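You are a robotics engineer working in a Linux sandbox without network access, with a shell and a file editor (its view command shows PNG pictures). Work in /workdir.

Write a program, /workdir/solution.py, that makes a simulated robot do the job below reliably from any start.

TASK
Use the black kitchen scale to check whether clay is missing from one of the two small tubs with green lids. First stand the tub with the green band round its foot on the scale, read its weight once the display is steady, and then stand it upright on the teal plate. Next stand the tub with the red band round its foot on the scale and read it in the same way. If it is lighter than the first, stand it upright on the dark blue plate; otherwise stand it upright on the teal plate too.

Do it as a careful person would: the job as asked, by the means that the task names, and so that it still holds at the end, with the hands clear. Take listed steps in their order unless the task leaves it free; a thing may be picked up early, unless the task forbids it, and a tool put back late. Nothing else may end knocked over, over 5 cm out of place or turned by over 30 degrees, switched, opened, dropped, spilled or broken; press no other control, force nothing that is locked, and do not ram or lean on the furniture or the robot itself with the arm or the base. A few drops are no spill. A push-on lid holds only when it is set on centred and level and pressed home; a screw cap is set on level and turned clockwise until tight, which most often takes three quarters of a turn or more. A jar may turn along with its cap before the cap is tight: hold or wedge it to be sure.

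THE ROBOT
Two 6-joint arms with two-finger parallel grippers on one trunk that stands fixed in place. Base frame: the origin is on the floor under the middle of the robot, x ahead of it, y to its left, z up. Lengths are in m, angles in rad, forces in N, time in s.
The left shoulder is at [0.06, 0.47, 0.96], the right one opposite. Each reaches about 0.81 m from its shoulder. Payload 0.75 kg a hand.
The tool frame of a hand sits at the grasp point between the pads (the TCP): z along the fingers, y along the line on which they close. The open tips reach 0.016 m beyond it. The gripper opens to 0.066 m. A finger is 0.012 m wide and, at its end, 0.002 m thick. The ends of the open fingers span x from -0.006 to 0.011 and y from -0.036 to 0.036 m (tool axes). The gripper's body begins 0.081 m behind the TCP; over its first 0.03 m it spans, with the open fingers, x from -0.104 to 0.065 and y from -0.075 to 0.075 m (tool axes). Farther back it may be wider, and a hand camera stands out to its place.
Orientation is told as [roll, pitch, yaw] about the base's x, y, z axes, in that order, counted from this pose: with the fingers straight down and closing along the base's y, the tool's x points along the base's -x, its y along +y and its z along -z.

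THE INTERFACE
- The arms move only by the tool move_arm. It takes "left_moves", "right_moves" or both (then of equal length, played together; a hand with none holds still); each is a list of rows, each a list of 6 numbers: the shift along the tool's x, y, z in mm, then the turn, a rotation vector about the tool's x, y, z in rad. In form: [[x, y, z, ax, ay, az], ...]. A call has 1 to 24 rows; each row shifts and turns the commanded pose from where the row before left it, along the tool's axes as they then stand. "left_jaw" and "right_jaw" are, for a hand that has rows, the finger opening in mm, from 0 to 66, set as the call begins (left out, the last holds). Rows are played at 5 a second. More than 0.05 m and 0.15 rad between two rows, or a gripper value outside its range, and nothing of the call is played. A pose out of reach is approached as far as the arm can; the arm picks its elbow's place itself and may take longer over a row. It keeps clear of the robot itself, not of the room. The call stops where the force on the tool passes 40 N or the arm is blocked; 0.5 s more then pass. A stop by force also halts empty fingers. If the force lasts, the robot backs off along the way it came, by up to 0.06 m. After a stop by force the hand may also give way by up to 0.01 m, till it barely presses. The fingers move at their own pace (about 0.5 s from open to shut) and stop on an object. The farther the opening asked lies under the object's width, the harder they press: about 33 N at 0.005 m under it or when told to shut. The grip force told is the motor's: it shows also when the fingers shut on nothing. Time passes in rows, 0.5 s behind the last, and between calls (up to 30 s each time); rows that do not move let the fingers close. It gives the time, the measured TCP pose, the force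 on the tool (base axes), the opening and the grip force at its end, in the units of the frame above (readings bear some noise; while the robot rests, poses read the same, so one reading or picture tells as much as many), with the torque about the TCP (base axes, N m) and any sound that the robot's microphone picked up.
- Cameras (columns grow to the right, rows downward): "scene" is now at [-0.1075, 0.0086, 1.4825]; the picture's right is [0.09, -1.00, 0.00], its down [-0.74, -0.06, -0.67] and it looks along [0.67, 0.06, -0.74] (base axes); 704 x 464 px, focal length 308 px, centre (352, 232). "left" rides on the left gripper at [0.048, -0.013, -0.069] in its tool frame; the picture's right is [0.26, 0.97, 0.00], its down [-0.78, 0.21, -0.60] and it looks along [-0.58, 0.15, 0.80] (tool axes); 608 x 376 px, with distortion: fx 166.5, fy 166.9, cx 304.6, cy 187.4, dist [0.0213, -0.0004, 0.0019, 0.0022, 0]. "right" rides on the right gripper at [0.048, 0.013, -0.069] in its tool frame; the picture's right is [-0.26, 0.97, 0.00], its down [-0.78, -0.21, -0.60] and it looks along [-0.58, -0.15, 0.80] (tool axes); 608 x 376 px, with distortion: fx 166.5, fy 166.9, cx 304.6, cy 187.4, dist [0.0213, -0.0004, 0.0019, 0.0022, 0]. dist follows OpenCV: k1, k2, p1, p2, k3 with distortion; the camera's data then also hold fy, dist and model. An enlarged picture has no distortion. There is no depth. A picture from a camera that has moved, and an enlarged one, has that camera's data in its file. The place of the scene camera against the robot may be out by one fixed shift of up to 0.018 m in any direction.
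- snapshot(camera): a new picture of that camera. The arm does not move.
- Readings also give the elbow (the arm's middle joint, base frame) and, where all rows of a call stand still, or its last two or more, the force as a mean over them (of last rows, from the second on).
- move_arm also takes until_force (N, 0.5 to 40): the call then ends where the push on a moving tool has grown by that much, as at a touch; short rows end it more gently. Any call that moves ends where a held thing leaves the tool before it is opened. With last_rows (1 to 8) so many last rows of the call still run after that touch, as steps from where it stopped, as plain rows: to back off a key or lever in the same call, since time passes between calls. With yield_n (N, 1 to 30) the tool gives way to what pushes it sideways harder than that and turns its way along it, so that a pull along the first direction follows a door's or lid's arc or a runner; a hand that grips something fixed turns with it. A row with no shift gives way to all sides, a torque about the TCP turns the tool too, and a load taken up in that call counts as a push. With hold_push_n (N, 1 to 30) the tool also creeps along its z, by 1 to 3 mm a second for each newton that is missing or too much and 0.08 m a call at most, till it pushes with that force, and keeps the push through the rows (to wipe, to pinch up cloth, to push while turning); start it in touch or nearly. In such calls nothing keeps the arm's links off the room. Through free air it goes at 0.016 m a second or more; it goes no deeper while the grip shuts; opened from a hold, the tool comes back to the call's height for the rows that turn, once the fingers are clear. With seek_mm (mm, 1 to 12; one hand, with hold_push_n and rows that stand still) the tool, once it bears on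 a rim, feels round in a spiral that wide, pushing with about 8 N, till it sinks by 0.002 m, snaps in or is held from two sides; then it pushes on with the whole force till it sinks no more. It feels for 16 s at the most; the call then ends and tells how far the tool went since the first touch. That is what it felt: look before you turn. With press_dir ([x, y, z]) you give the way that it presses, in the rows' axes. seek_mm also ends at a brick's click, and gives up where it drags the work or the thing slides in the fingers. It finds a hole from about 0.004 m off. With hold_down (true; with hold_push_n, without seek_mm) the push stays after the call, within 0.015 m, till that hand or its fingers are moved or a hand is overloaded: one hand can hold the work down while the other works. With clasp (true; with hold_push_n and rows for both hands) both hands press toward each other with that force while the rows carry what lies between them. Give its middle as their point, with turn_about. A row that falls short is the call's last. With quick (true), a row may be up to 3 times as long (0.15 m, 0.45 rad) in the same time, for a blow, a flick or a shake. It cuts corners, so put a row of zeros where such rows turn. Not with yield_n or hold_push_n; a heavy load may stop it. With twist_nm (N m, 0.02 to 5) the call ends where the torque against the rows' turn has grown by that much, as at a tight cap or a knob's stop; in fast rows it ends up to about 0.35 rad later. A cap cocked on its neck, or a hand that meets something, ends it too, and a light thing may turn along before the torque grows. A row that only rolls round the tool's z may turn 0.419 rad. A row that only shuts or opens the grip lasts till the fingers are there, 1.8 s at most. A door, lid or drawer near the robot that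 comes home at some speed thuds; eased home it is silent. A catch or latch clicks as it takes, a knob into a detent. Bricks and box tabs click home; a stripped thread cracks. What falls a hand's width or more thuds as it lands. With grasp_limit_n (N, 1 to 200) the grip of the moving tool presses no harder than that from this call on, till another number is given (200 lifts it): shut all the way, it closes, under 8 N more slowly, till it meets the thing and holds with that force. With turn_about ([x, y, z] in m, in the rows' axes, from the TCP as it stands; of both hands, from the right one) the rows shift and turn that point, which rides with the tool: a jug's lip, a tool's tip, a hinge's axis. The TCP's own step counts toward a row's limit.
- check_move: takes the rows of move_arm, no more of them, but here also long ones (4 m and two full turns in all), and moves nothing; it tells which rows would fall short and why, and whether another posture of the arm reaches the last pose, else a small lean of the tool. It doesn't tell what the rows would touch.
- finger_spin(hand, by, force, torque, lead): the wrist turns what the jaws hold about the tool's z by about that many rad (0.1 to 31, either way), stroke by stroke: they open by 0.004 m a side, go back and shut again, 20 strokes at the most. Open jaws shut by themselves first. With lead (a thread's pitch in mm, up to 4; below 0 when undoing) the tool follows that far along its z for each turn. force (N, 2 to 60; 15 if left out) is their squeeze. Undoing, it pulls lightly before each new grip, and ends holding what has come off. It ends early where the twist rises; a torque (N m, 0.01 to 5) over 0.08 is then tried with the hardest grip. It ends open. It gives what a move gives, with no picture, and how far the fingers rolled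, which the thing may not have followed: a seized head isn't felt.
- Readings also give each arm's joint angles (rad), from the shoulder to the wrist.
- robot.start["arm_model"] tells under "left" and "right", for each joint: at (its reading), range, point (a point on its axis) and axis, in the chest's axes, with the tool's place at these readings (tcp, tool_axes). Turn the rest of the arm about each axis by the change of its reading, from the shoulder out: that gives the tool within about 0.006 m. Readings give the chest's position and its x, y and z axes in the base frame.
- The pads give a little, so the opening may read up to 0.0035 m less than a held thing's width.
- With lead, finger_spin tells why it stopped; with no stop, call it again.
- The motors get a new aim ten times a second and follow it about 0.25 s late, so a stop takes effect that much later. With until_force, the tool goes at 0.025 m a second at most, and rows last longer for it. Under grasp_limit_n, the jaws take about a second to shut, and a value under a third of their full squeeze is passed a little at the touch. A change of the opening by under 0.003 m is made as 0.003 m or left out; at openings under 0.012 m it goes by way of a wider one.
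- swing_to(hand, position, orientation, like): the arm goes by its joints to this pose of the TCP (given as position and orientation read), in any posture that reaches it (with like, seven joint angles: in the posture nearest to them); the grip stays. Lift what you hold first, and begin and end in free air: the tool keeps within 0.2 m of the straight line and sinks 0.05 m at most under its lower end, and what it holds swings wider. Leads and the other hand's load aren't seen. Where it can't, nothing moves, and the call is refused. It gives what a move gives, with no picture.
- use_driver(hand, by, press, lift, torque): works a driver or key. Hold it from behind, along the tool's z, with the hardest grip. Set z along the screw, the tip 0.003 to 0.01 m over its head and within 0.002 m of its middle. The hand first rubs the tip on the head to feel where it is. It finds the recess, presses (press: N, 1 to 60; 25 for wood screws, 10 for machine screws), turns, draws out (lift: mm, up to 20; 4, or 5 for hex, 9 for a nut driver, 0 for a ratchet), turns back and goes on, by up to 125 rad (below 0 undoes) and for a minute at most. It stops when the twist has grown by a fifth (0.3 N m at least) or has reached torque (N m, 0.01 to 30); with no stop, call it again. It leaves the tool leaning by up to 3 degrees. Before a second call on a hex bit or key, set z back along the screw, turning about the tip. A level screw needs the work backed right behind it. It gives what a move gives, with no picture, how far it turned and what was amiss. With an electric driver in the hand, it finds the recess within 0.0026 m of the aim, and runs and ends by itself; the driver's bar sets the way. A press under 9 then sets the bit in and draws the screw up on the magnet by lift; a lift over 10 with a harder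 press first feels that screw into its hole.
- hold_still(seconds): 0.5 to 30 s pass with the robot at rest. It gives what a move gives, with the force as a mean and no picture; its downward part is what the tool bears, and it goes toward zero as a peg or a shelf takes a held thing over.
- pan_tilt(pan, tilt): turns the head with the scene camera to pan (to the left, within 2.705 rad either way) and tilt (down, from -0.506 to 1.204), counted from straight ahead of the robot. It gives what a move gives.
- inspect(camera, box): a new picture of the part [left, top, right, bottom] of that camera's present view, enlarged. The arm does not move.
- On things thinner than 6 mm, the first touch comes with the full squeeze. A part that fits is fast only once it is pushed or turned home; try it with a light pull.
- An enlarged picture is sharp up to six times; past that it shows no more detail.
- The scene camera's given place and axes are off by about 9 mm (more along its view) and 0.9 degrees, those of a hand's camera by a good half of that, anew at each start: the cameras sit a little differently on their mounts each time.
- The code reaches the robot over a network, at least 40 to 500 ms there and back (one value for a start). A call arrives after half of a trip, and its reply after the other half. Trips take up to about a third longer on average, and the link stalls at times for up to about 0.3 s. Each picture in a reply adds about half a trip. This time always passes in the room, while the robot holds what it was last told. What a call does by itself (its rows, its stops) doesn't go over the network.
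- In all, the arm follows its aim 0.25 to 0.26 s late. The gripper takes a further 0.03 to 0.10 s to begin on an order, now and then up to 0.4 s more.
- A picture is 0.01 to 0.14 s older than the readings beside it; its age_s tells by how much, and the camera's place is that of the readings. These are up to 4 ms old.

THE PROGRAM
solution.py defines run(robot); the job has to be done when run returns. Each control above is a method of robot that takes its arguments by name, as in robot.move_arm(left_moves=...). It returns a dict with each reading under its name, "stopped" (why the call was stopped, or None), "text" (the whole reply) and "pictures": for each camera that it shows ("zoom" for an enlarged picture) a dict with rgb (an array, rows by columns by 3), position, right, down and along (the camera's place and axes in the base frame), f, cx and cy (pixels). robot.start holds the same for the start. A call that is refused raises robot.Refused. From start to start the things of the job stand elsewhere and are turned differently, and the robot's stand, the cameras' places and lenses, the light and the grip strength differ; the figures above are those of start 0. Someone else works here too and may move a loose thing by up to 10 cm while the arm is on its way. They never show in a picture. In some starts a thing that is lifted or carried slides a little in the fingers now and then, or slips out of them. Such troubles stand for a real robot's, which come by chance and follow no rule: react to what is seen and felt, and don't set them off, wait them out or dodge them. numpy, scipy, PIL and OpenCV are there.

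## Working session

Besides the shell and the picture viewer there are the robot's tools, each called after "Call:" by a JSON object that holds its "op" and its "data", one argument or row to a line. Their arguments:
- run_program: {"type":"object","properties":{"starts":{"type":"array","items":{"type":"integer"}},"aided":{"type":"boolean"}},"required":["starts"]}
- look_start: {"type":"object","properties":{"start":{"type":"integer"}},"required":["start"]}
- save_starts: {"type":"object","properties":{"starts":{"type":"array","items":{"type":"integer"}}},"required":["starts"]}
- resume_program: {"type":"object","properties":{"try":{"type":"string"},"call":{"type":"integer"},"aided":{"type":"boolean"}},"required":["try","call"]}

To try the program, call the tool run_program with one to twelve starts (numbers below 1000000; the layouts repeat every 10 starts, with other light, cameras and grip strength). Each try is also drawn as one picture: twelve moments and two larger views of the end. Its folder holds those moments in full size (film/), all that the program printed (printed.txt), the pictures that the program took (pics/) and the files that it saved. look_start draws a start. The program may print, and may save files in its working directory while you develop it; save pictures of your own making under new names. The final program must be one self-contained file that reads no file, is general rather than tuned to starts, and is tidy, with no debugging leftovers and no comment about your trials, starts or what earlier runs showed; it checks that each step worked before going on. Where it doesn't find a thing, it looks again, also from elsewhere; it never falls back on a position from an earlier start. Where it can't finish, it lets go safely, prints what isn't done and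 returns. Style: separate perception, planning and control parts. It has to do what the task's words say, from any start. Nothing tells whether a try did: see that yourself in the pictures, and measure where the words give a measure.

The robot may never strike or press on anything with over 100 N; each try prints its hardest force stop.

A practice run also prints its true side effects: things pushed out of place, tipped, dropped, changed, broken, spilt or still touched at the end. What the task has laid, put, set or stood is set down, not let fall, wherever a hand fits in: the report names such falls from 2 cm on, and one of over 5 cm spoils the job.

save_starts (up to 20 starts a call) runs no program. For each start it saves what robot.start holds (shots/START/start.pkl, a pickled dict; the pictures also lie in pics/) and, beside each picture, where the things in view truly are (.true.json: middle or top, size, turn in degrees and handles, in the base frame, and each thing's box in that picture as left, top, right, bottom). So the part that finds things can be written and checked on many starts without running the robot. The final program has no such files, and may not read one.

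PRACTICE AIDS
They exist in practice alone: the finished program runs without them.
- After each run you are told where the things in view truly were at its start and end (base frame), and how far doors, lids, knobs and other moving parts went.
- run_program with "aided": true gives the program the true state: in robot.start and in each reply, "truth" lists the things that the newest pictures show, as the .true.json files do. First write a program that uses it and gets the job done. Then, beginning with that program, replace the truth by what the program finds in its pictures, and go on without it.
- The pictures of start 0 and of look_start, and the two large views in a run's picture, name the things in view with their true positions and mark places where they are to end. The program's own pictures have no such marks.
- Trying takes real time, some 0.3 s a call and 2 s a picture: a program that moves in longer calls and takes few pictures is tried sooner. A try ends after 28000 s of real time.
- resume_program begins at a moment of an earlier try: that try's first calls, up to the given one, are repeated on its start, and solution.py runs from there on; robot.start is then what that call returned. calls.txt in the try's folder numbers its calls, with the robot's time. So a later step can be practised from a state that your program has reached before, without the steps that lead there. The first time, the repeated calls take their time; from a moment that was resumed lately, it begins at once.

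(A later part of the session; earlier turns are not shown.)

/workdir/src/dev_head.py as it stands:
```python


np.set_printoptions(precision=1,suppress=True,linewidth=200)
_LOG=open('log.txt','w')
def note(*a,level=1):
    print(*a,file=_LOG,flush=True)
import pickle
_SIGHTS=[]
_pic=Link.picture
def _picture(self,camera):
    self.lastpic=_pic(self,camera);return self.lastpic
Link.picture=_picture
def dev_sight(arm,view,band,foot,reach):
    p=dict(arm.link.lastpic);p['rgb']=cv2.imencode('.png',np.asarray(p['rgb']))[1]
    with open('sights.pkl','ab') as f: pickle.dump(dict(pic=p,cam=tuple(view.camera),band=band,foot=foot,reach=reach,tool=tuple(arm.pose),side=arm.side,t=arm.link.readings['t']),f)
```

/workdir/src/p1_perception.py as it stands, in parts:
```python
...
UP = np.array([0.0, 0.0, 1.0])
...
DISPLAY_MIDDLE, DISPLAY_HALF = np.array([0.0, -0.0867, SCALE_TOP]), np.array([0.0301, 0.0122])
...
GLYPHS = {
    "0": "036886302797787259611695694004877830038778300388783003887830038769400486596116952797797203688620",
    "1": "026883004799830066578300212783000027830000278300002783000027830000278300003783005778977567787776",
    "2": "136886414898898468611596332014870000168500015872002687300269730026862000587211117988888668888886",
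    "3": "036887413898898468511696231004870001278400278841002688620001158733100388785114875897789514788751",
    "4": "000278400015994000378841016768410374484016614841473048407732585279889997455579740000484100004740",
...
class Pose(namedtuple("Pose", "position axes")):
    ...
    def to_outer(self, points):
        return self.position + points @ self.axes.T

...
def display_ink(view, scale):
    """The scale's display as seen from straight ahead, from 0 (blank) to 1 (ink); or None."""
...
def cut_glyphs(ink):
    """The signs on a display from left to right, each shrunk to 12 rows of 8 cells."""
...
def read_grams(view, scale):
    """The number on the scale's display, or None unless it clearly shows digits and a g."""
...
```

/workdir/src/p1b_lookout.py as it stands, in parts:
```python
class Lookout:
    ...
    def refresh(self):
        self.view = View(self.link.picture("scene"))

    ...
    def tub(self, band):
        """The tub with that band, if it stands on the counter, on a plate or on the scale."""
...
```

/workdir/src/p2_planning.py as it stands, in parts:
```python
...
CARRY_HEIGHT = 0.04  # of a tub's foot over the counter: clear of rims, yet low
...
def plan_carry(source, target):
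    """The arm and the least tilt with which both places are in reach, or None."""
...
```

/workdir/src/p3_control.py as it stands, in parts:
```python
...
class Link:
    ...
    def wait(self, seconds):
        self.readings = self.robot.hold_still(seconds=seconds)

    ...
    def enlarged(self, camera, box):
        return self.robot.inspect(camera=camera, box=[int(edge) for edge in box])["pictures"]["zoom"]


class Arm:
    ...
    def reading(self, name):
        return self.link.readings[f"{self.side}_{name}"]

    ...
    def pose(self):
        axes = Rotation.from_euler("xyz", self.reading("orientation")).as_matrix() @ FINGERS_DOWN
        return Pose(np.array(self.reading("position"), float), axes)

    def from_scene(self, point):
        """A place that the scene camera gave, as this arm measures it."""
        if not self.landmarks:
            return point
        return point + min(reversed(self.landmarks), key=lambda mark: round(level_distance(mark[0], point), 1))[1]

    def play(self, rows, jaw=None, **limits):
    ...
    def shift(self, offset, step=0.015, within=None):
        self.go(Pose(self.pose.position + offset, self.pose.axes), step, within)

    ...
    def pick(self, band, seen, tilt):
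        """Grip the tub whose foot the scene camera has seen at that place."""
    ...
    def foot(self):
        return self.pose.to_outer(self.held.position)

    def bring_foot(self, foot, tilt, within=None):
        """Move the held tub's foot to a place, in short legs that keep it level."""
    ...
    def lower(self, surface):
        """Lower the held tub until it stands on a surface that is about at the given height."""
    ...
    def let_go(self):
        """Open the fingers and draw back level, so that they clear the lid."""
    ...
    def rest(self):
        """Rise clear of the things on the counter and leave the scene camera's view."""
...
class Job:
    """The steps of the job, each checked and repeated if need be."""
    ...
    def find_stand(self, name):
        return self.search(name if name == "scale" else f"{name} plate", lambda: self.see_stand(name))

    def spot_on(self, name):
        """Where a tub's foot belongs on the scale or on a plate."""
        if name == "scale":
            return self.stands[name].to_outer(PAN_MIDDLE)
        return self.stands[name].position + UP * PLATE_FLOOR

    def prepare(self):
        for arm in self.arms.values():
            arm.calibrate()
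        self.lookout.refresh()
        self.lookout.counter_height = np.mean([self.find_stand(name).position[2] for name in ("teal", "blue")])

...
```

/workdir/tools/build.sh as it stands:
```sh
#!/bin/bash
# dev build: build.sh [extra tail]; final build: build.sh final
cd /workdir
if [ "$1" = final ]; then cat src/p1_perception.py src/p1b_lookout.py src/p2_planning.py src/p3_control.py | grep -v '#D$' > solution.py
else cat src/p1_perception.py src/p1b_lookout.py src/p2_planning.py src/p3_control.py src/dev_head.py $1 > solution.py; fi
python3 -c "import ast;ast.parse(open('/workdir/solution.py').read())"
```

```bash
cd /workdir; cat src/dev_a.py tools/glyphs.py tools/brief.py tools/replay.py tools/devlib.py; ls -la /tmp/ink*; ls runs/009_start5 runs/009_start5/pics | head -60
```

```text
def run(robot):
    j=Job(robot);j.prepare();L=j.lookout
    def inhand(arm,band,tag):
        t=arm.sight_tub(band,arm.pose.to_outer(LID_IN_HAND)-UP*LID_HEIGHT,0.016)
        note(tag,t and (arm.pose.to_inner(t.to_outer(UP*LID_HEIGHT))*1000,np.degrees(t.axes[:,2]@turn(UP*bearing(arm.side,t.position)))[:2]),arm.reading('finger_gap'),arm.reading('grasp_force'))
    for band,dest in (('green','scale'),('green','teal'),('red','scale'),('red','blue')):
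        L.refresh();seen=L.tub(band);tg=j.target(dest)
        side,tilt=plan_carry(seen.position,tg);arm=j.arms[side]
        note('====',band,dest,side,np.degrees(tilt),seen.position*1000,tg*1000,'t',j.link.readings['t'])
        j.pick(arm,band,seen,tilt)
        inhand(arm,band,'gripped')
        rise=L.counter_height+CARRY_HEIGHT-seen.position[2]
        arm.shift(UP*rise,within=0.004)
        inhand(arm,band,'lifted')
        lid0=arm.pose.to_outer(LID_IN_HAND)
        foot=np.append(tg[:2],L.counter_height+CARRY_HEIGHT);lid1=foot+arm.scene_offset+UP*LID_HEIGHT
        n=int(np.ceil(np.linalg.norm(lid1-lid0)/0.1))
        for k in range(1,n+1):
            p=lid0+(lid1-lid0)*k/n;arm.go(grip_pose(p,bearing(side,p),tilt),0.015)
        inhand(arm,band,'hover')
        L.refresh();tg2=j.target(dest);h=L.tub_near(band,arm.pose.to_outer(LID_IN_HAND)-UP*LID_HEIGHT-arm.scene_offset)
        note('target again',(tg2-tg)*1000,'held by scene',h and ((h.position-tg2)*1000,np.degrees(h.axes[:2,2])),'by arm',(arm.pose.to_outer(LID_IN_HAND)-UP*LID_HEIGHT-arm.scene_offset-tg2)*1000)
        z0=tg[2]+arm.scene_offset[2]+LID_HEIGHT
        for k in range(22):
            arm.shift(-UP*0.003)
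            gap=arm.pose.to_outer(LID_IN_HAND)[2]-z0
            note('down',k,round(gap*1000,1),arm.reading('ft_force'),arm.reading('finger_gap'))
            if dest=='scale' and band=='red' and gap<0.004: L.display(j.scale)
            if arm.reading('ft_force')[2]>19: break
        inhand(arm,band,'pressed')
        for k in range(3):
            arm.shift(UP*0.003)
            note('up',k,round((arm.pose.to_outer(LID_IN_HAND)[2]-z0)*1000,1),arm.reading('ft_force'))
            if dest=='scale' and band=='red': L.display(j.scale)
        arm.open();inhand(arm,band,'opened')
        yaw=bearing(side,arm.pose.position)
        arm.shift(-0.06*heading(yaw),0.012)
        arm.shift(-0.04*heading(yaw)+UP*0.09,0.03)
        arm.go(rest_pose(side),0.04)
        if dest=='scale':
            for k in range(2): L.display(j.scale)
    L.refresh()
    print('done',j.link.readings['t'])
import sys,pickle,glob,re;sys.path[:0]=['tools','src']
from p1_perception import *
G={}
for f in sorted(glob.glob('/tmp/ink*.pkl')):
    for t,k in pickle.load(open(f,'rb')):
        k=k.copy()
        if k.shape==(96,240): k=k[3:-3,4:-4]
        g=cut_glyphs(k);assert len(g)==len(t)+1,(t,len(g))
        for c,x in zip(t+'g',g):G.setdefault(c,[]).append(x)
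T={c:np.mean(v,0) for c,v in sorted(G.items())}
for c,v in sorted(G.items()):
    own=min(np.corrcoef(x,T[c])[0,1] for x in v);oth=max((np.corrcoef(x,T[d])[0,1],d) for x in v for d in T if d!=c)
    print(c,len(v),round(own,3),round(oth[0],3),oth[1])
txt='GLYPHS = {\n'+''.join('    "%s": "%s",\n'%(c,''.join(str(int(round(9*a))) for a in v)) for c,v in T.items())+'}\n'
s=open('src/p1_perception.py').read()
s=re.sub(r'GLYPHS = \{\n.*?\}\n',lambda m:txt,s,count=1,flags=re.S)
open('src/p1_perception.py','w').write(s)
import sys,re,glob
for d in sys.argv[1:]:
    L=open(d+'/log.txt').read().split('\n');print('##',d,open(d+'/printed.txt').read().strip().replace('\n',' | '))
    n=0
    for l in L:
        if l.startswith('stop'):n+=1
        elif l.startswith('grip'): print('   ',n,'looks;',l[:70]);n=0
        elif l.startswith('hold'):
            v=[float(x) for x in re.findall(r'-?\d+\.\d*',l)]
            if len(v)<6 or abs(v[0]+1)>3 or abs(v[2]+14)>3: print('      ',l.replace('array','')[:100])
        elif l.startswith('target'):
            v=[float(x) for x in re.findall(r'-?\d+\.\d*',l)]
            if max(map(abs,v))>4: print('      ',l)
        elif l.startswith('set at'):
            v=[float(x) for x in re.findall(r'-?\d+\.\d*',l)]
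            if max(map(abs,v))>6: print('      ',l)
        elif l.startswith('opened'):
            v=[float(x) for x in re.findall(r'-?\d+\.\d*',l)][:3]
            if max(map(abs,v))>4: print('      ',l)
        elif l.startswith('====') and '-v' in sys.argv[0:1]: print(l[:120])
        elif re.match('[A-Z]',l): print('  ',l[:260])
import sys,pickle;sys.path[:0]=['/workdir/tools','/workdir/src']
from p1_perception import *
import p1_perception as M
np.set_printoptions(precision=1,suppress=True,linewidth=200)
def sights(d):
    out=[]
    with open(d+'/sights.pkl','rb') as f:
        while True:
            try:s=pickle.load(f)
            except EOFError:break
            s['pic']['rgb']=cv2.imdecode(s['pic']['rgb'],1);out.append(s)
    return out
last={}
_f=M.fit_outlines
def spy(view,outlines,start,leeway,reach):
    r=_f(view,outlines,start,leeway,reach);last.update(outlines=outlines,pose=r[0],sup=r[1],start=start);return r
M.fit_outlines=spy
def refit(s):
    v=View(s['pic'],Pose(*s['cam']));last.clear()
    rough=spot_tub(v,s['band'],grid(s['foot'],(s['reach'],)*3,max(s['reach']/10,0.002)))
    return v,rough and M.fit_tub(v,s['band'],rough,0.1)
def overlay(v,S=2):
    im=cv2.resize((v.rgb**0.8*255).astype(np.uint8),None,fx=S,fy=S,interpolation=cv2.INTER_CUBIC)
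    if last:
        for key,col in (('start',(0,255,255)),('pose',(255,0,255))):
            for c,l in last['outlines'](v,last[key]):
                p,_=spread_along(v,last[key],l,50 if key=='pose' else 20)
                for u in v.project(last[key].to_outer(p)):cv2.circle(im,tuple(np.round((u+0.5)*S).astype(int).tolist()),1,col,-1)
    return im[0:260*S,180*S:430*S,::-1]
def sheet(ims,n=3,out='/tmp/a.png'):
    ims=ims+[ims[0]*0]*(-len(ims)%n);cv2.imwrite(out,np.vstack([np.hstack(ims[i:i+n]) for i in range(0,len(ims),n)]))
import numpy as np, pickle
from scipy.spatial.transform import Rotation as Rot
np.set_printoptions(precision=4,suppress=True,linewidth=160)
R0=np.diag([-1.,1,-1])
def proj(p,X):
    d=np.array(X)-p['position']
    return p['cx']+p['f']*d@p['right']/(d@p['along']), p['cy']+p['f']*d@p['down']/(d@p['along'])
def ori(yaw,tilt):
    return Rot.from_euler('ZY',[yaw,-tilt]).as_matrix()@R0
class Dev:
    def __init__(s,robot):
        s.r=robot; s.last=robot.start; s.scene=robot.start['pictures'].get('scene')
    def pose(s,h):
        return np.array(s.last[h+'_position']), Rot.from_euler('xyz',s.last[h+'_orientation']).as_matrix()@R0
    def rows(s,p0,A,p1,B,step=0.03,ang=0.1):
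        rv=Rot.from_matrix(A.T@B).as_rotvec()
        n=int(max(1,np.ceil(np.linalg.norm(p1-p0)/step),np.ceil(np.linalg.norm(rv)/ang)))
        out=[]
        for i in range(n):
            Ri=A@Rot.from_rotvec(rv*i/n).as_matrix()
            out.append([*map(float,Ri.T@(p1-p0)/n*1000),*map(float,rv/n)])
        return out
    def go(s,h,p,R=None,jaw=None,step=0.03,ang=0.1,verbose=True,**kw):
        p0,A=s.pose(h); p=np.array(p,float)
        if R is None:R=A
        rows=s.rows(p0,A,p,R,step,ang)
        for i in range(0,len(rows),24):
            a={h+'_moves':rows[i:i+24]}
            if jaw is not None:a[h+'_jaw']=jaw
            s.last=s.r.move_arm(**a,**kw)
            if s.last['stopped']: print('STOP',s.last['stopped']);break
        q,B=s.pose(h)
        if verbose: print(h,'t',s.last['t'],'at',q,'err mm',(q-p)*1000,'deg',np.degrees(Rot.from_matrix(B@R.T).as_rotvec()).round(2),'F',s.last[h+'_ft_force'],'gap',s.last[h+'_finger_gap'],s.last[h+'_grasp_force'])
    def zoom(s,X,h):
        u,v=proj(s.scene,X)
        w=h*704/464
        return s.r.inspect(camera='scene',box=[int(u-w),int(v-h),int(u+w),int(v+h)])
SH={'left':np.array([0.06,0.47]),'right':np.array([0.06,-0.47])}
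def radial(h,p): 
    d=np.array(p[:2])-SH[h]; return np.arctan2(d[1],d[0])
class Dev2(Dev):
    def __init__(s,robot):
        Dev.__init__(s,robot); s.cmd={h:s.pose(h) for h in SH}
    def rep(s,h,tag=''):
        q,B=s.pose(h);p,R=s.cmd[h]
        print(tag,h,'t',s.last['t'],'at',q,'err',((q-p)*1000).round(1),'deg',np.degrees(Rot.from_matrix(B@R.T).as_rotvec()).round(2),'F',s.last[h+'_ft_force'],'gap',s.last[h+'_finger_gap'],s.last[h+'_grasp_force'],s.last[h+'_joint angles'] if tag=='J' else '')
    def mv(s,h,p,R=None,jaw=None,step=0.03,ang=0.1,tag='',**kw):
        p0,A=s.cmd[h]; p=np.array(p,float)
        if R is None:R=A
        rows=s.rows(p0,A,p,R,step,ang)
        for i in range(0,len(rows),24):
            a={h+'_moves':rows[i:i+24]}
            if jaw is not None:a[h+'_jaw']=jaw
            s.last=s.r.move_arm(**a,**kw)
            if s.last['stopped']: print('STOP',s.last['stopped']);break
        s.cmd[h]=(p,R); s.rep(h,tag)
    def rel(s,h,d,**kw): s.mv(h,s.cmd[h][0]+np.array(d),**kw)
    def hold(s,h,t=0.5,n=1):
        for i in range(n):
            s.last=s.r.hold_still(seconds=t); s.rep(h,'  hold')
    def snap(s,c):
        r=s.r.snapshot(camera=c); return r
-rw-r--r-- 1 agent agent 2489809 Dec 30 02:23 /tmp/ink0.pkl
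runs/009_start5:
calls.txt
film
film.png
ink01.png
ink02.png
ink03.png
ink04.png
ink05.png
ink06.png
log.txt
pics
printed.txt
sights.pkl
solution.py

runs/009_start5/pics:
000_left.json
000_left.png
000_right.json
000_right.png
000_scene.json
000_scene.png
002_left.json
002_left.png
005_left.json
005_left.png
007_right.json
007_right.png
010_right.json
010_right.png
011_scene.json
011_scene.png
012_zoom.json
012_zoom.png
013_zoom.json
013_zoom.png
014_scene.json
014_scene.png
015_zoom.json
015_zoom.png
016_zoom.json
016_zoom.png
020_left.json
020_left.png
022_left.json
022_left.png
024_left.json
024_left.png
027_left.json
027_left.png
029_left.json
029_left.png
031_left.json
031_left.png
034_left.json
034_left.png
039_left.json
039_left.png
043_scene.json
```

```bash
cd /workdir; cat runs/009_start5/log.txt | cut -c1-170 | head -220
```

```text
==== green scale tub [387.2 217.1 875.9] to spot [-55.3 178.1 -20.3] lean 1.6 t 12.4
   go left [-1.8  4.4 -3.4] [-8.4, 6.1, -3.8] 0.0659
   go left [ 3.3 -3.7  7.2] [-0.9, -0.3, 8.3] 0.0659
stop (0.085, 0.055) miss [-19.9   9.2  21.6] lid [380.4 232.9 960.8] axis [-1.4 -2.5]
   go left [-3.2  1.5 -6.9] [-9.6, 5.8, -0.2] 0.0659
stop (0.045, 0.015) miss [-0.1  0.1  6.1] lid [377.2 234.6 959.9] axis [-1.8 -2.8]
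   go left [0.9 0.1 1.1] [-9.7, 8.8, 0.3] 0.0659
stop (0.022, 0.004) miss [-2.1  0.  -1.3] lid [376.4 236.  959.7] axis [-2.5 -2.8]
   go left [-1.3  0.1  0.2] [-8.9, 8.2, 0.7] 0.0659
stop (0.01, 0.0) miss [ 2.8  1.  -1.8] lid [377.9 235.2 958.2] axis [-1.1 -2.5]
   go left [ 0.3 -0.8  0.5] [-9.4, 8.3, 1.4] 0.0659
stop (0.0, 0.0) miss [-3.5  0.4  0.1] lid [375.7 236.8 958.7] axis [-2.6 -2.9]
   go left [ 2.9 -3.3  0.7] [4.4, -1.1, 3.9] 0.0659
stop (0.0, 0.0) miss [-3.8  0.9  0.1] lid [376.2 236.5 959.5] axis [-2.8 -2.8]
   go left [-0.7 -1.  -5. ] [9.0, -6.4, 1.4] 0.0659
stop (0.0, 0.0) miss [0.1 0.8 5. ] lid [376.  236.1 959.5] axis [-2.9 -2.8]
grip 0.0572 14.0 offset [-11.1  19.   27.6]
   go left [ -1.3   3.2 -10.9] [2.5, -1.0, -10.3] 0.0572
   go left [-0.5  0.2 -0.5] [5.2, -2.9, -5.8] 0.0572
hold (array([ -3.7,  -0.3, -19.1]), array([-3.9, -2.9])) 0.0572
   go left [ 0.2  1.4 16.6] [-10.2, 10.1, -5.3] 0.0572
   go left [-0.8  0.3 -0.3] [-11.1, 12.8, -4.4] 0.0572
target again [ 1.1  0.3 -1.1]
hold (array([ -3.8,  -0.3, -18.7]), array([-4. , -3.2])) 0.0572
   go left [ 1.3 -2.2  4.1] [-0.1, -1.5, 5.3] 0.0572
   go left [-0.  -0.8 -1.6] [2.5, -4.0, 5.2] 0.0572
   go left [0.  0.4 1.2] [1.8, -1.8, 4.9] 0.0572
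down 8.6 [1.8, -1.8, 4.9] 0.0572
   go left [-0.2  0.2  0.9] [1.2, -2.3, 6.4] 0.0572
down 6.5 [1.2, -2.3, 6.4] 0.0572
   go left [ 0.5 -0.5  0.1] [1.6, -1.7, 5.5] 0.0572
down 3.6 [1.6, -1.7, 5.5] 0.0572
   go left [-0.5  0.3  0.7] [1.4, -2.0, 5.2] 0.0572
down 1.3 [1.4, -2.0, 5.2] 0.0572
   go left [ 0.5 -0.6  0.3] [0.9, -1.1, 5.8] 0.0572
down -1.4 [0.9, -1.1, 5.8] 0.0572
   go left [ 0.6 -0.5  1.6] [1.0, -1.8, 8.3] 0.0572
down -2.8 [1.0, -1.8, 8.3] 0.0572
   go left [ 0.3 -0.3  3. ] [-1.3, 1.8, 7.8] 0.0572
down -2.9 [-1.3, 1.8, 7.8] 0.0572
   go left [-1.1  1.2 -8.8] [-8.5, 9.5, -2.5] 0.0572
set at [ 0.3 -0.7 -2.6]
opened [0. 0. 0.] [-6.6, 7.2, -0.3]
   go left [  0.3  -0.1 -15.5] [11.4, -14.4, -0.9] 0.0659
   go left [ 1.1  0.5 -2.7] [-0.4, -1.9, -7.6] 0.0659
   go left [-1.5 -0.2  2.9] [7.3, 1.9, 1.0] 0.0659
==== green scale tub [439.5  40.8 898.3] to spot [-3.5  1.7  2.7] lean 1.8 t 67.3
grams [106]
grams [106, 106]
grams [106, 106, 106]
==== green teal tub [439.5  40.8 898.3] to spot [  57.4 -337.8   23.5] lean 1.7 t 76.1
   go left [-3.   9.7 -6.2] [-7.8, 9.7, -4.9] 0.0659
   go left [ 0.1 -4.6  5.3] [-3.8, 5.5, 1.9] 0.0659
stop (0.085, 0.055) miss [ 2.6  1.4 -8.9] lid [431.3  54.2 978.4] axis [-2.  -2.9]
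   go left [-0.9 -0.4 -0.5] [-9.1, 10.9, 0.3] 0.0659
stop (0.045, 0.015) miss [-4.1 -0.  -0.2] lid [427.6  56.9 977.6] axis [-2.6 -2.9]
   go left [ 1.2 -0.9 -0.9] [-9.8, 10.9, 0.1] 0.0659
stop (0.022, 0.004) miss [-2.3 -0.2  0.1] lid [427.2  57.7 976.8] axis [-2.7 -2.9]
   go left [ 0.7 -0.9  1.6] [-12.2, 13.3, -1.5] 0.0659
stop (0.01, 0.0) miss [-1.5  0.2 -1.8] lid [427.1  58.  976.7] axis [-2.8 -2.8]
   go left [ 0.1 -0.1  0.2] [-11.0, 14.0, -3.5] 0.0659
stop (0.0, 0.0) miss [-0.5  0.4  0.1] lid [427.1  58.6 976.9] axis [-3.  -2.9]
grip 0.058 14.8 offset [-12.5  17.8  22.6]
   go left [  0.2  -0.3 -10.7] [-6.8, 8.6, -6.5] 0.058
   go left [ 0.3 -0.3 -5.5] [-5.1, 5.7, -9.0] 0.058
   go left [ 0.8 -1.3 -5.4] [12.9, -13.9, -0.1] 0.058
   go left [ 0.3 -1.2 -2.8] [9.9, -10.8, -5.2] 0.058
hold (array([ -0.4,  -0.3, -14.5]), array([-2.2, -3. ])) 0.058
   go left [ 0.4 -0.1  6.1] [12.5, -12.3, 0.1] 0.058
   go left [-1.7 -0.7  3.4] [12.7, -10.0, -0.9] 0.058
   go left [ 0.5  1.2 -1.4] [12.6, -8.0, 0.6] 0.058
   go left [-0.2 -2.7  3.2] [13.4, -4.8, -1.9] 0.058
target again [ 0.3  0.3 -0.4]
hold (array([ -1.1,   0.1, -10.9]), array([-1.7, -2.7])) 0.058
   go left [-1.   2.2  7.7] [-1.3, -0.9, 7.0] 0.058
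   go left [-1.6  2.1 -3.7] [-9.4, 3.7, -3.7] 0.058
   go left [-1.  -0.3 -2.5] [-10.6, 4.9, -4.7] 0.058
   go left [ 0.8 -0.4  2.9] [-2.4, 1.4, 4.1] 0.058
down 9.4 [-2.4, 1.4, 4.1] 0.058
   go left [ 2.4 -0.5  2. ] [-0.7, 1.6, 7.3] 0.058
down 8.4 [-0.7, 1.6, 7.3] 0.058
   go left [0.2 0.  0.2] [-0.9, 1.0, 7.5] 0.058
down 5.6 [-0.9, 1.0, 7.5] 0.058
   go left [ 0.3 -0.3  2.2] [-1.4, -0.5, 11.0] 0.058
down 4.7 [-1.4, -0.5, 11.0] 0.058
   go left [ 0.7 -0.3  2.9] [0.5, 1.2, 13.1] 0.058
down 4.6 [0.5, 1.2, 13.1] 0.058
   go left [-2.1  0.4 -9.1] [3.3, -0.2, -4.6] 0.058
set at [ 1.1 -1.8  4.6]
opened [-1.9  0.6 -1. ] [-1.2, 2.0, -5.1]
   go left [ 4.4 -0.6 -0.4] [12.9, -4.8, -1.6] 0.0659
   go left [-2.5  2.6 -4.6] [4.3, -2.5, -7.0] 0.0659
   go left [-2.6 -0.   4. ] [-8.2, -3.1, -7.4] 0.0659
==== green teal tub [376.6 372.6 879.8] to spot [-5.5 -6.1  5. ] lean 1.3 t 131.0
==== red scale tub [386.1 -93.1 884.8] to spot [ -57.  -132.3  -10.8] lean 1.8 t 131.0
   go right [-1.7 -4.7 -6.2] [-8.0, -9.7, -4.4] 0.0659
   go right [1.7 5.7 7.7] [0.1, 4.1, 8.3] 0.0659
stop (0.085, 0.055) miss [ 5.3 10.4 -1.2] lid [383.4 -76.6 947.4] axis [ 1.7 -0.6]
   go right [-0.7 -5.7 -7.3] [-7.0, -11.0, -0.4] 0.0659
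stop (0.045, 0.015) miss [ 5.1  1.6 10.2] lid [384.9 -77.4 950.2] axis [ 1.5 -0.2]
   go right [ 0.9  1.6 -0.5] [-7.3, -11.4, -3.9] 0.0659
stop (0.045, 0.015) miss [-1.2 -0.1 -1. ] lid [385.1 -76.7 948.7] axis [ 1.9 -0.2]
   go right [-2.3 -0.1  1.6] [-9.7, -10.5, 0.2] 0.0659
stop (0.022, 0.004) miss [ 3.1 -1.6 -1.2] lid [385.9 -75.5 949.1] axis [ 2.9 -0.4]
   go right [-1.5 -0.7 -0.7] [-10.2, -11.9, -0.4] 0.0659
stop (0.01, 0.0) miss [-0.9 -0.2  1.7] lid [384.1 -77.  950.1] axis [ 2.2 -0.2]
   go right [1.5 0.8 0.9] [-11.1, -13.4, -2.2] 0.0659
stop (0.0, 0.0) miss [-0.3  0.4 -0.1] lid [385.1 -76.2 951. ] axis [ 2.1 -0.2]
grip 0.058 14.5 offset [-1.  16.9 10.2]
   go right [ -0.5  -0.4 -19.1] [-2.5, -0.6, -9.9] 0.058
   go right [ 0.6 -0.9  0.2] [0.9, 3.8, -5.4] 0.058
hold (array([  0.3,  -0.2, -16.2]), array([ 0.6, -0.7])) 0.058
   go right [-0.2 -1.4 21. ] [-11.1, -17.8, -5.5] 0.058
   go right [ 1.8  1.2 -2.6] [-18.2, -23.7, -5.7] 0.058
target again [ 0.   0.1 -0.3]
hold (array([  0.4,  -0.2, -16.6]), array([ 0.4, -0.8])) 0.058
   go right [ 0.3  1.9 -0.3] [8.9, 10.5, 6.0] 0.058
   go right [0.2 0.5 2.5] [4.4, 4.1, 4.3] 0.058
down 11.2 [4.4, 4.1, 4.3] 0.058
   go right [ 0.2 -0.2 -0.1] [10.9, 14.0, 7.4] 0.058
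down 8.1 [10.9, 14.0, 7.4] 0.058
   go right [0.2 0.3 3. ] [5.7, 7.7, 7.5] 0.058
down 8.0 [5.7, 7.7, 7.5] 0.058
   go right [0.5 0.9 2.9] [10.8, 13.1, 10.6] 0.0576
down 7.8 [10.8, 13.1, 10.6] 0.0576
   go right [0.7 0.7 2.7] [13.7, 20.5, 12.4] 0.0576
down 7.5 [13.7, 20.5, 12.4] 0.0576
   go right [0.1 0.1 3. ] [13.8, 18.9, 13.6] 0.0576
down 7.4 [13.8, 18.9, 13.6] 0.0576
   go right [0.1 0.1 2.9] [13.9, 19.5, 15.0] 0.0576
down 7.2 [13.9, 19.5, 15.0] 0.0576
   go right [0.  0.1 3.1] [7.8, 11.2, 13.2] 0.0576
down 7.3 [7.8, 11.2, 13.2] 0.0576
   go right [0.  0.4 2.9] [10.0, 15.2, 16.0] 0.0576
down 7.2 [10.0, 15.2, 16.0] 0.0576
   go right [0.7 0.5 2.2] [11.7, 16.7, 17.2] 0.0576
down 6.3 [11.7, 16.7, 17.2] 0.0576
   go right [-1.  -1.2 -8.8] [-4.2, -5.4, 3.8] 0.0572
set at [2.9 5.6 6.6]
opened [-1.2 -2.1 -8.4] [-2.2, -4.9, 1.5]
   go right [ -0.    0.3 -24.6] [14.1, 19.3, 0.2] 0.0659
   go right [-2.6 -2.3 -5.1] [-1.1, -2.4, -9.5] 0.0659
   go right [-3.3 -2.7  2.2] [0.9, 0.6, -1.2] 0.0659
==== red scale tub [446.2  43.  898.2] to spot [4.1 4.4 2. ] lean 1.7 t 186.0
grams [36]
grams [36, 36]
grams [36, 36, 36]
==== red blue tub [446.3  43.  898.1] to spot [  8.9 267.2   7. ] lean 1.7 t 194.9
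   go right [ 3.1 -1.6 -8.6] [-10.9, -14.1, -7.5] 0.0659
   go right [-1.8  1.6  1.7] [-10.4, -16.7, -3.6] 0.0659
stop (0.085, 0.055) miss [-2.3 -1.6 -1.1] lid [443.5  58.7 964.9] axis [ 2.  -0.3]
   go right [-2.1  0.   0.2] [-12.6, -16.9, -2.1] 0.0659
stop (0.045, 0.015) miss [ 1.2 -1.7  2.3] lid [443.5  58.7 967.4] axis [ 1.1 -0.4]
   go right [1.6 0.2 0.9] [-15.1, -20.2, -4.5] 0.0659
stop (0.022, 0.004) miss [-1.   1.2 -0.3] lid [443.6  58.8 968. ] axis [ 1.1 -0.4]
   go right [ 1.6 -0.   0.2] [-15.2, -20.6, -3.6] 0.0659
stop (0.01, 0.0) miss [-0.2  1.1  0.4] lid [444.2  59.3 968.6] axis [ 1.6 -0.5]
   go right [ 0.2 -1.4 -0.8] [-15.4, -22.6, -4.2] 0.0659
stop (0.0, 0.0) miss [-0.3  1.2  1.4] lid [443.2  58.4 969.2] axis [ 0.9 -0.3]
grip 0.058 14.2 offset [-3.2 15.4 15.1]
   go right [ 0.6  1.  -5.8] [-14.4, -19.2, -5.3] 0.058
   go right [-0.1  0.1 -5. ] [-11.0, -16.5, -6.5] 0.058
hold (array([ -1.5,  -0.4, -14.3]), array([ 2.3, -0.3])) 0.058
   go right [-3.4  3.1 -5.6] [14.0, 16.6, 0.5] 0.058
   go right [ 1.5 -0.7  1. ] [13.5, 13.2, 0.9] 0.058
   go right [-1.4  1.2  3.1] [12.5, 10.6, 0.1] 0.058
target again [ 0.4 -0.1 -0.3]
hold (array([ -1.7,  -0.4, -13.5]), array([ 1.9, -0.6])) 0.058
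   go right [ 2.1 -1.2 14.8] [2.9, 1.5, 7.2] 0.058
   go right [ 0.6 -0.5 -0.1] [-0.9, -1.8, 2.8] 0.058
   go right [-0.6  0.  -0.6] [3.1, 0.8, 7.3] 0.058
down 8.3 [3.1, 0.8, 7.3] 0.058
   go right [0.3 0.8 0.3] [2.5, 1.3, 7.1] 0.058
down 5.6 [2.5, 1.3, 7.1] 0.058
   go right [-0.4 -0.6 -0.1] [2.7, 0.4, 7.1] 0.058
down 2.5 [2.7, 0.4, 7.1] 0.058
   go right [0.3 0.5 0.9] [2.7, 1.2, 6.4] 0.058
down 0.4 [2.7, 1.2, 6.4] 0.058
   go right [0.7 0.5 1.3] [3.3, 1.5, 8.9] 0.058
down -1.4 [3.3, 1.5, 8.9] 0.058
   go right [0.5 0.5 3. ] [1.3, 2.3, 11.2] 0.058
down -1.4 [1.3, 2.3, 11.2] 0.058
   go right [-0.9 -0.6 -9.2] [-1.5, 1.2, -1.5] 0.058
set at [ 0.6  0.8 -1.6]
opened [-1.1 -0.3 -0.8] [-2.1, 0.1, -0.6]
   go right [ 0.6 -1.2 -6.4] [13.6, 7.9, -0.1] 0.0659
   go right [-2.7 -1.1 -5. ] [-1.1, 1.1, -10.0] 0.0659
   go right [-0.1  0.8 -0.9] [1.9, 1.3, -9.2] 0.0659
==== red blue tub [ 440.4 -223.6  894.4] to spot [3.2 0.4 2.8] lean 1.9 t 246.3
```

```bash
cd /workdir; rm src/dev_a.py; cat > src/dev_c.py <<'EOF'


def run(robot):
    j=Job(robot);j.prepare();L=j.lookout
    n=[0]
    def disp(tag):
        v=L.enlarged(j.stands['scale'].to_outer(DISPLAY_MIDDLE), 0.04)
        k=display_ink(v,j.stands['scale']);n[0]+=1
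        if k is not None: cv2.imwrite(f'ink{n[0]:02d}.png',(255*k).astype(np.uint8))
        note(tag,'ink',n[0],read_grams(v,j.stands['scale']),'h',round((arm.foot()[2]-spot[2])*1000,1),(arm.foot()-spot)[:2]*1000,arm.reading('ft_force'),arm.reading('finger_gap'),'t',j.link.readings['t'])
    L.refresh();tub=L.tub('green');j.find_stand('scale');spot=j.spot_on('scale')
    side,tilt=plan_carry(tub.position,spot);arm=j.arms[side]
    arm.pick('green',tub.position,tilt)
    level=np.array([1.,1,0]);counter=arm.from_scene(tub.position)[2]
    arm.bring_foot(arm.foot()*level+UP*(counter+CARRY_HEIGHT),tilt,0.005)
    spot=arm.from_scene(spot)
    arm.bring_foot(spot*level+UP*(counter+CARRY_HEIGHT),tilt)
    for push,rows in ((1,10),(2,10),(1,20),(3,10),(4,15)):
        arm.bring_foot(spot+UP*0.02,tilt,0.005)
        disp('hover')
        for rep in range(2):
            arm.play([[0.0]*6]*rows,hold_push_n=push,press_dir=[float(x) for x in -UP@arm.pose.axes])
            note(j.link.readings['text'][:60].replace('\n',' '),'...',j.link.readings['text'][-200:].replace('\n',' ')) if push==2 else 0
            disp(f'push {push} rows {rows}')
        j.link.wait(1.0);disp('wait')
        for k in range(3):
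            arm.shift(UP*0.002);disp('up')
    arm.bring_foot(spot+UP*0.02,tilt,0.005)
    arm.lower(spot[2]);arm.let_go();arm.rest()
EOF
tools/build.sh src/dev_c.py
```

```text
(no output)
```

Call:
{"op": "run_program", "data": {
  "starts": [0]
}}

```text
start 0: the program ran to its end; ended at 131 s after 130 calls; force stops 0; side effects: none; picture: runs/010_start0/film.png
truly, at the start (base frame, m): modelling clay tub middle [0.38, 0.19, 0.929], turned 90.0 degrees; kitchen scale pan top [0.43, 0.012, 0.918], turned 180.0 degrees; side plate middle [0.375, 0.369, 0.911], turned -5.0 degrees; modelling clay tub middle [0.38, -0.12, 0.929], turned 90.0 degrees; side plate middle [0.43, -0.25, 0.911], turned 90.0 degrees; lid middle [0.38, 0.19, 0.956], turned 90.0 degrees; lid middle [0.38, -0.12, 0.956], turned 90.0 degrees; kitchen scale tare button middle [0.375, 0.116, 0.919], slid to -0.0 (shut 0.0, open 0.002); kitchen scale middle [0.43, 0.03, 0.909], turned 180.0 degrees; rice cooker heat dial middle [0.583, 0.11, 0.952], turned to 210.0 degrees (shut 210.0, open 0.0); rice cooker lid middle [0.713, 0.11, 1.115], turned -90.0 degrees; slow cooker heat dial middle [0.583, -0.32, 0.952], turned to 210.0 degrees (shut 210.0, open 0.0); rice cooker middle [0.713, 0.11, 0.995], turned -90.0 degrees; side plate middle [0.435, -0.45, 0.911], turned 90.0 degrees
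truly, at the end (base frame, m): modelling clay tub middle [0.435, 0.009, 0.947], turned 80.0 degrees; kitchen scale pan top [0.43, 0.012, 0.918], turned 180.0 degrees; side plate middle [0.375, 0.369, 0.911], turned -5.0 degrees; modelling clay tub middle [0.38, -0.12, 0.929], turned 90.0 degrees; side plate middle [0.43, -0.25, 0.911], turned 90.0 degrees; crust crumb middle [0.395, -0.58, 0.903], turned 165.0 degrees; crust crumb middle [0.41, -0.625, 0.903], turned 50.0 degrees; crust crumb middle [0.44, -0.6, 0.903], turned 100.0 degrees; side plate middle [0.435, -0.45, 0.911], turned 90.0 degrees; sponge middle [0.41, 0.67, 0.916]; crust crumb middle [0.455, -0.64, 0.903], turned -140.0 degrees; stirring stick middle [0.366, -0.75, 0.904], turned 90.0 degrees; stand mixer beater middle [0.6, 0.52, 1.031], turned to 0.0 degrees (shut 0.0, open 180.0); mixer bowl middle [0.6, 0.502, 1.016], turned -90.0 degrees; cereal bowl middle [0.45, -0.8, 0.929], turned 90.0 degrees; cereal bowl middle [0.41, 0.82, 0.929], turned 90.0 degrees
truly, parts that move: kitchen scale tare button slides from 0 (shut) to 2 (open) mm: -0 at the start, -0 to -0 on the way, -0 at the end; rice cooker heat dial turns from 210 (shut) to 0 (open) degrees: 210 at the start, 210 to 210 on the way, 210 at the end; slow cooker heat dial turns from 210 (shut) to 0 (open) degrees: 210 at the start, 210 to 210 on the way, 210 at the end; stand mixer head turns from 0 (shut) to 50 (open) degrees: -0 at the start, -0 to -0 on the way, -0 at the end; stand mixer beater turns from 0 (shut) to 180 (open) degrees: 0 at the start, 0 to 0 on the way, 0 at the end; left top counter drawer slides from 0 (shut) to 390 (open) mm: 0 at the start, 0 to 0 on the way, 0 at the end; sandwich press plate turns from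 0 (shut) to 100 (open) degrees: -0 at the start, -0 to -0 on the way, -0 at the end; utensil drawer slides from 0 (shut) to 390 (open) mm: 0 at the start, 0 to 0 on the way, 0 at the end
```

```bash
cd /workdir; grep -v '^   go\|^stop' runs/010_start0/log.txt | cut -c1-330
```

```text
grip 0.0583 12.5 offset [  3.1   0.1 -12.5]
hover ink 1 0 h 23.1 [ 0.1 -1.1] [-3.1, 5.3, 2.0] 0.0583 t 32.3
push 1 rows 10 ink 2 0 h 15.5 [ 1.5 -3.4] [2.1, -1.0, 5.3] 0.0583 t 35.2
push 1 rows 10 ink 3 0 h 7.8 [ 1.  -3.1] [3.1, -3.1, 5.7] 0.0583 t 38.2
wait ink 4 0 h 6.8 [ 0.8 -3. ] [1.6, -1.7, 4.0] 0.0583 t 40.1
up ink 5 0 h 6.3 [ 0.8 -3. ] [-5.9, 6.6, 0.2] 0.0583 t 41.2
up ink 6 0 h 5.9 [ 0.3 -2.3] [-9.7, 11.3, -2.9] 0.0583 t 42.4
up ink 7 0 h 5.5 [-0.3 -1.7] [-11.8, 15.2, -5.2] 0.0583 t 43.5
hover ink 8 0 h 18.3 [-0.1  0.6] [-1.9, 1.1, -9.7] 0.0583 t 46.3
t: 49.2 left_position: [0.441, 0.0027, 0.9738] left_orientat ... 2172] left joints allow a turn about the tool's z of: [2.967, -2.967] chest position: [-0.0, 0.0, 0.9598] chest axes: [[1.0, 0.0, 0.0], [0.0, 1.0, 0.0], [0.0, 0.0, 1.0]] head pan, tilt: [0.087, 0.833]
push 2 rows 10 ink 9 0 h 13.7 [ 2.6 -2.4] [8.9, -9.7, 3.5] 0.0583 t 49.2
t: 52.2 left_position: [0.4415, 0.0015, 0.9632] left_orienta ... 2172] left joints allow a turn about the tool's z of: [2.967, -2.967] chest position: [-0.0, 0.0, 0.9598] chest axes: [[1.0, 0.0, 0.0], [0.0, 1.0, 0.0], [0.0, 0.0, 1.0]] head pan, tilt: [0.087, 0.833]
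push 2 rows 10 ink 10 290 h 3.0 [ 3.8 -4.5] [3.6, -4.0, 8.3] 0.0583 t 52.2
wait ink 11 525 h 2.8 [ 4.1 -4.8] [2.8, -3.1, 7.2] 0.0583 t 54.1
up ink 12 595 h 2.6 [ 4.1 -4.7] [4.0, -5.5, 5.8] 0.0583 t 55.2
up ink 13 None h 2.5 [ 3.8 -4.4] [-7.2, 8.6, -1.5] 0.0583 t 56.3
up ink 14 None h 2.3 [ 3.4 -3.7] [-7.0, 7.7, -1.5] 0.0583 t 57.4
hover ink 15 0 h 16.7 [-0.5  0.4] [-3.5, 4.6, -9.5] 0.0583 t 60.7
push 1 rows 20 ink 16 0 h 11.2 [ 2.2 -2.7] [6.6, -8.1, 4.9] 0.0583 t 65.6
push 1 rows 20 ink 17 None h 2.5 [ 3.2 -4.3] [-2.4, 2.3, 3.6] 0.0583 t 70.5
wait ink 18 470 h 2.5 [ 3.3 -4.3] [-2.5, 2.4, 3.8] 0.0583 t 72.5
up ink 19 511 h 2.5 [ 3.2 -4.1] [-5.1, 6.1, -0.2] 0.0583 t 73.6
up ink 20 542 h 2.3 [ 2.8 -3.7] [-6.3, 7.4, -1.8] 0.0583 t 74.7
up ink 21 561 h 2.3 [ 2.5 -3.3] [-3.8, 5.8, -1.9] 0.0583 t 75.8
hover ink 22 0 h 17.5 [ 1.5 -1.1] [10.7, -10.9, -2.7] 0.0583 t 79.0
push 3 rows 10 ink 23 0 h 7.1 [ 3.5 -3.7] [5.4, -7.2, 3.9] 0.0583 t 81.9
push 3 rows 10 ink 24 601 h 2.1 [ 4.8 -5.9] [4.8, -5.8, 9.0] 0.0583 t 84.8
wait ink 25 779 h 2.0 [ 4.8 -6. ] [3.4, -4.5, 8.1] 0.0583 t 86.7
up ink 26 732 h 2.0 [ 4.8 -5.9] [1.7, -2.5, 5.8] 0.0583 t 87.9
up ink 27 690 h 2.0 [ 4.8 -5.8] [-0.8, 1.3, 1.9] 0.0583 t 89.0
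up ink 28 575 h 2.0 [ 4.4 -5.3] [-4.7, 7.2, -0.5] 0.0583 t 90.1
hover ink 29 0 h 16.5 [-1.3  0.7] [-9.1, 11.5, -5.6] 0.0583 t 92.4
push 4 rows 15 ink 30 697 h 2.3 [ 3.2 -5.4] [2.0, -2.6, 8.0] 0.0583 t 96.3
push 4 rows 15 ink 31 None h 2.1 [ 3.1 -5.6] [3.8, -3.2, 9.4] 0.0583 t 100.3
wait ink 32 None h 2.1 [ 3.1 -5.6] [2.6, -2.3, 8.6] 0.0583 t 102.2
up ink 33 None h 2.1 [ 3.1 -5.6] [4.3, -5.9, 8.4] 0.0583 t 103.3
up ink 34 None h 2.1 [ 3.  -5.6] [-3.9, 5.2, 2.4] 0.0583 t 104.4
up ink 35 710 h 2.1 [ 2.6 -5. ] [-7.3, 8.8, 0.2] 0.0583 t 105.5
down 21.4 [13.6, -17.1, 0.8] 0.0583
down 20.4 [12.6, -16.8, 2.6] 0.0583
down 20.1 [11.8, -15.5, 2.1] 0.0583
down 18.8 [10.9, -14.3, 2.6] 0.0583
down 17.3 [10.2, -14.3, 2.7] 0.0583
down 16.0 [8.0, -10.1, 2.7] 0.0583
down 13.9 [8.4, -10.2, 2.9] 0.0583
down 13.1 [7.9, -8.2, 4.5] 0.0583
down 12.3 [6.3, -7.4, 4.2] 0.0583
down 11.3 [5.9, -6.3, 5.5] 0.0583
down 8.5 [4.9, -6.5, 4.1] 0.0583
down 8.6 [3.6, -5.0, 6.2] 0.0583
down 6.2 [2.5, -4.7, 5.7] 0.0583
down 4.0 [2.7, -4.4, 5.5] 0.0583
down 3.7 [2.2, -3.4, 7.5] 0.0583
down 3.3 [3.0, -3.9, 8.1] 0.0583
opened [-0.4  0.2 -0.2] [-7.6, 9.0, -2.0]
```

```bash
cd /workdir; python3 - <<'EOF'
import cv2,numpy as np,glob
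ims=[]
for i in (10,11,12,13,14,17,18,19,20,21,24,25,26,27,28,30,31,32,33,34,35):
    try:
        k=cv2.imread(f'runs/010_start0/ink{i:02d}.png',0).copy()
    except: k=np.zeros((90,232),np.uint8)
    cv2.putText(k,str(i),(2,15),0,0.5,255,1);ims.append(k)
ims+=[ims[0]*0]*(-len(ims)%4)
cv2.imwrite('/tmp/a.png',np.vstack([np.hstack(ims[i:i+4]) for i in range(0,len(ims),4)]))
EOF
```

```text
(no output)
```

View /tmp/a.png

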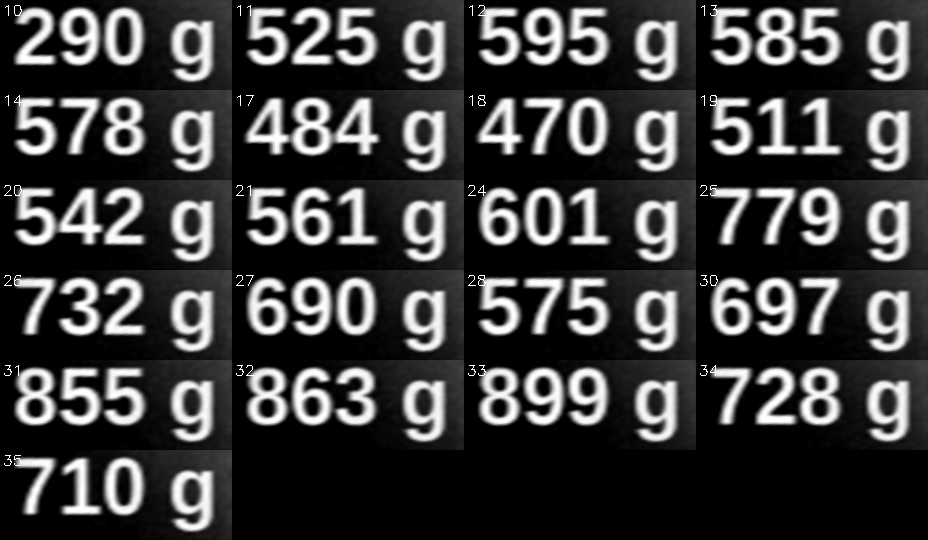

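```bash
cd /workdir; python3 - <<'EOF'
import cv2,numpy as np,pickle
T={10:'290',11:'525',12:'595',13:'585',14:'578',17:'484',18:'470',19:'511',20:'542',21:'561',24:'601',25:'779',26:'732',27:'690',28:'575',30:'697',31:'855',32:'863',33:'899',34:'728',35:'710'}
pickle.dump([(t,cv2.imread(f'runs/010_start0/ink{i:02d}.png',0).astype(np.float32)/255) for i,t in T.items()],open('/tmp/ink1.pkl','wb'))
EOF
mkdir -p data; cp /tmp/ink?.pkl data/; python3 tools/glyphs.py; grep -A12 '^GLYPHS' src/p1_perception.py
python3 - <<'EOF'
import sys,glob,cv2;sys.path[:0]=['/workdir/src']
from p1_perception import *
for f in sorted(glob.glob('/workdir/runs/00[89]*/ink0[14].png')):
    k=cv2.imread(f,0).astype(np.float32)/255
    o=[]
    for g in cut_glyphs(k):
        r=sorted(((np.corrcoef(g,[int(c) for c in v])[0,1],s) for s,v in GLYPHS.items()),reverse=True)
        o.append('%s %.2f/%.2f'%(r[0][1],r[0][0],r[1][0]))
    print(f[14:],o)
EOF
```

```text
0 20 0.99 0.71 9
1 18 0.991 0.395 2
2 9 0.995 0.608 3
3 8 0.991 0.739 8
4 7 0.973 0.108 6
5 19 0.99 0.727 6
6 14 0.992 0.754 8
7 16 0.993 0.511 2
8 7 0.992 0.749 6
9 11 0.997 0.734 g
g 48 0.981 0.757 9
GLYPHS = {
    "0": "036886302797787259611695694004877830038778300387783003877830038769400486596116952787797203688620",
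    "1": "026873004899830066578300213783000037830000378300003783000037830000378300003783005678976568888886",
    "2": "136886413898898468621696342004870000169600015873001688300269730016962000587211117987777678888886",
    "3": "036887413898898468511696231004860001378400378841002688620001158633100387785115875897788514788741",
    "4": "000278510015995100278851015758510374485116613850373038507732586279989997444469740000385000003740",
    "5": "488888845875555258410000584111006877874169878984453116960000038722100387784116964888898314788630",
    "6": "025787411698888348721574684000007843552079888983796226967840038768400387586115872797788402688741",
    "7": "788888876777789700001585000038720001684100048620002784000048720001695100027840000388300003772000",
    "8": "136887413886688458511596684105963873378414888841378557736840048678300387784004874886688414788741",
    "9": "136886204897797269512685783004877830048769622697389888970366548701000486474127844887896114788520",
    "g": "158864774885579768511587783113877830138778311387686226973898778702553387243104864885478414788741",
}
008_start2/ink01.png ['1 1.00/0.38', '0 0.99/0.70', '6 0.98/0.72', 'g 0.98/0.65']
008_start2/ink04.png ['3 0.99/0.73', '6 0.99/0.74', 'g 0.98/0.69']
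008_start3/ink01.png ['1 1.00/0.37', '0 0.99/0.70', '6 0.98/0.72', 'g 0.98/0.66']
008_start3/ink04.png ['3 0.99/0.73', '6 0.99/0.74', 'g 0.98/0.68']
009_start1/ink01.png ['1 1.00/0.36', '0 0.99/0.69', '6 0.98/0.72', 'g 0.99/0.66']
009_start1/ink04.png ['3 0.99/0.74', '6 0.99/0.74', 'g 0.97/0.63']
009_start10/ink01.png ['1 1.00/0.38', '0 0.99/0.69', '6 0.99/0.71', 'g 0.99/0.69']
009_start10/ink04.png ['3 0.99/0.73', '6 0.99/0.75', 'g 0.99/0.69']
009_start4/ink01.png ['1 1.00/0.38', '0 0.99/0.68', '6 0.98/0.72', 'g 0.98/0.65']
009_start4/ink04.png ['3 0.99/0.73', '6 0.99/0.74', 'g 0.97/0.68']
009_start5/ink01.png ['1 1.00/0.37', '0 0.99/0.69', '6 0.98/0.72', 'g 0.98/0.64']
009_start5/ink04.png ['3 0.99/0.73', '6 0.99/0.74', 'g 0.97/0.64']
009_start6/ink01.png ['1 1.00/0.37', '0 0.99/0.70', '6 0.99/0.74', 'g 0.99/0.70']
009_start6/ink04.png ['3 0.99/0.73', '6 0.99/0.74', 'g 0.98/0.69']
009_start7/ink01.png ['1 1.00/0.38', '0 0.99/0.69', '6 0.98/0.72', 'g 0.98/0.63']
009_start7/ink04.png ['3 0.99/0.73', '6 0.99/0.74', 'g 0.97/0.65']
009_start8/ink01.png ['1 1.00/0.38', '0 0.98/0.69', '6 0.98/0.72', 'g 0.98/0.68']
009_start8/ink04.png ['3 0.99/0.73', '6 0.99/0.74', 'g 0.98/0.68']
009_start9/ink01.png ['1 1.00/0.38', '0 0.99/0.69', '6 0.99/0.73', 'g 0.98/0.64']
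009_start9/ink04.png ['3 0.99/0.73', '6 0.99/0.74', 'g 0.99/0.71']
```

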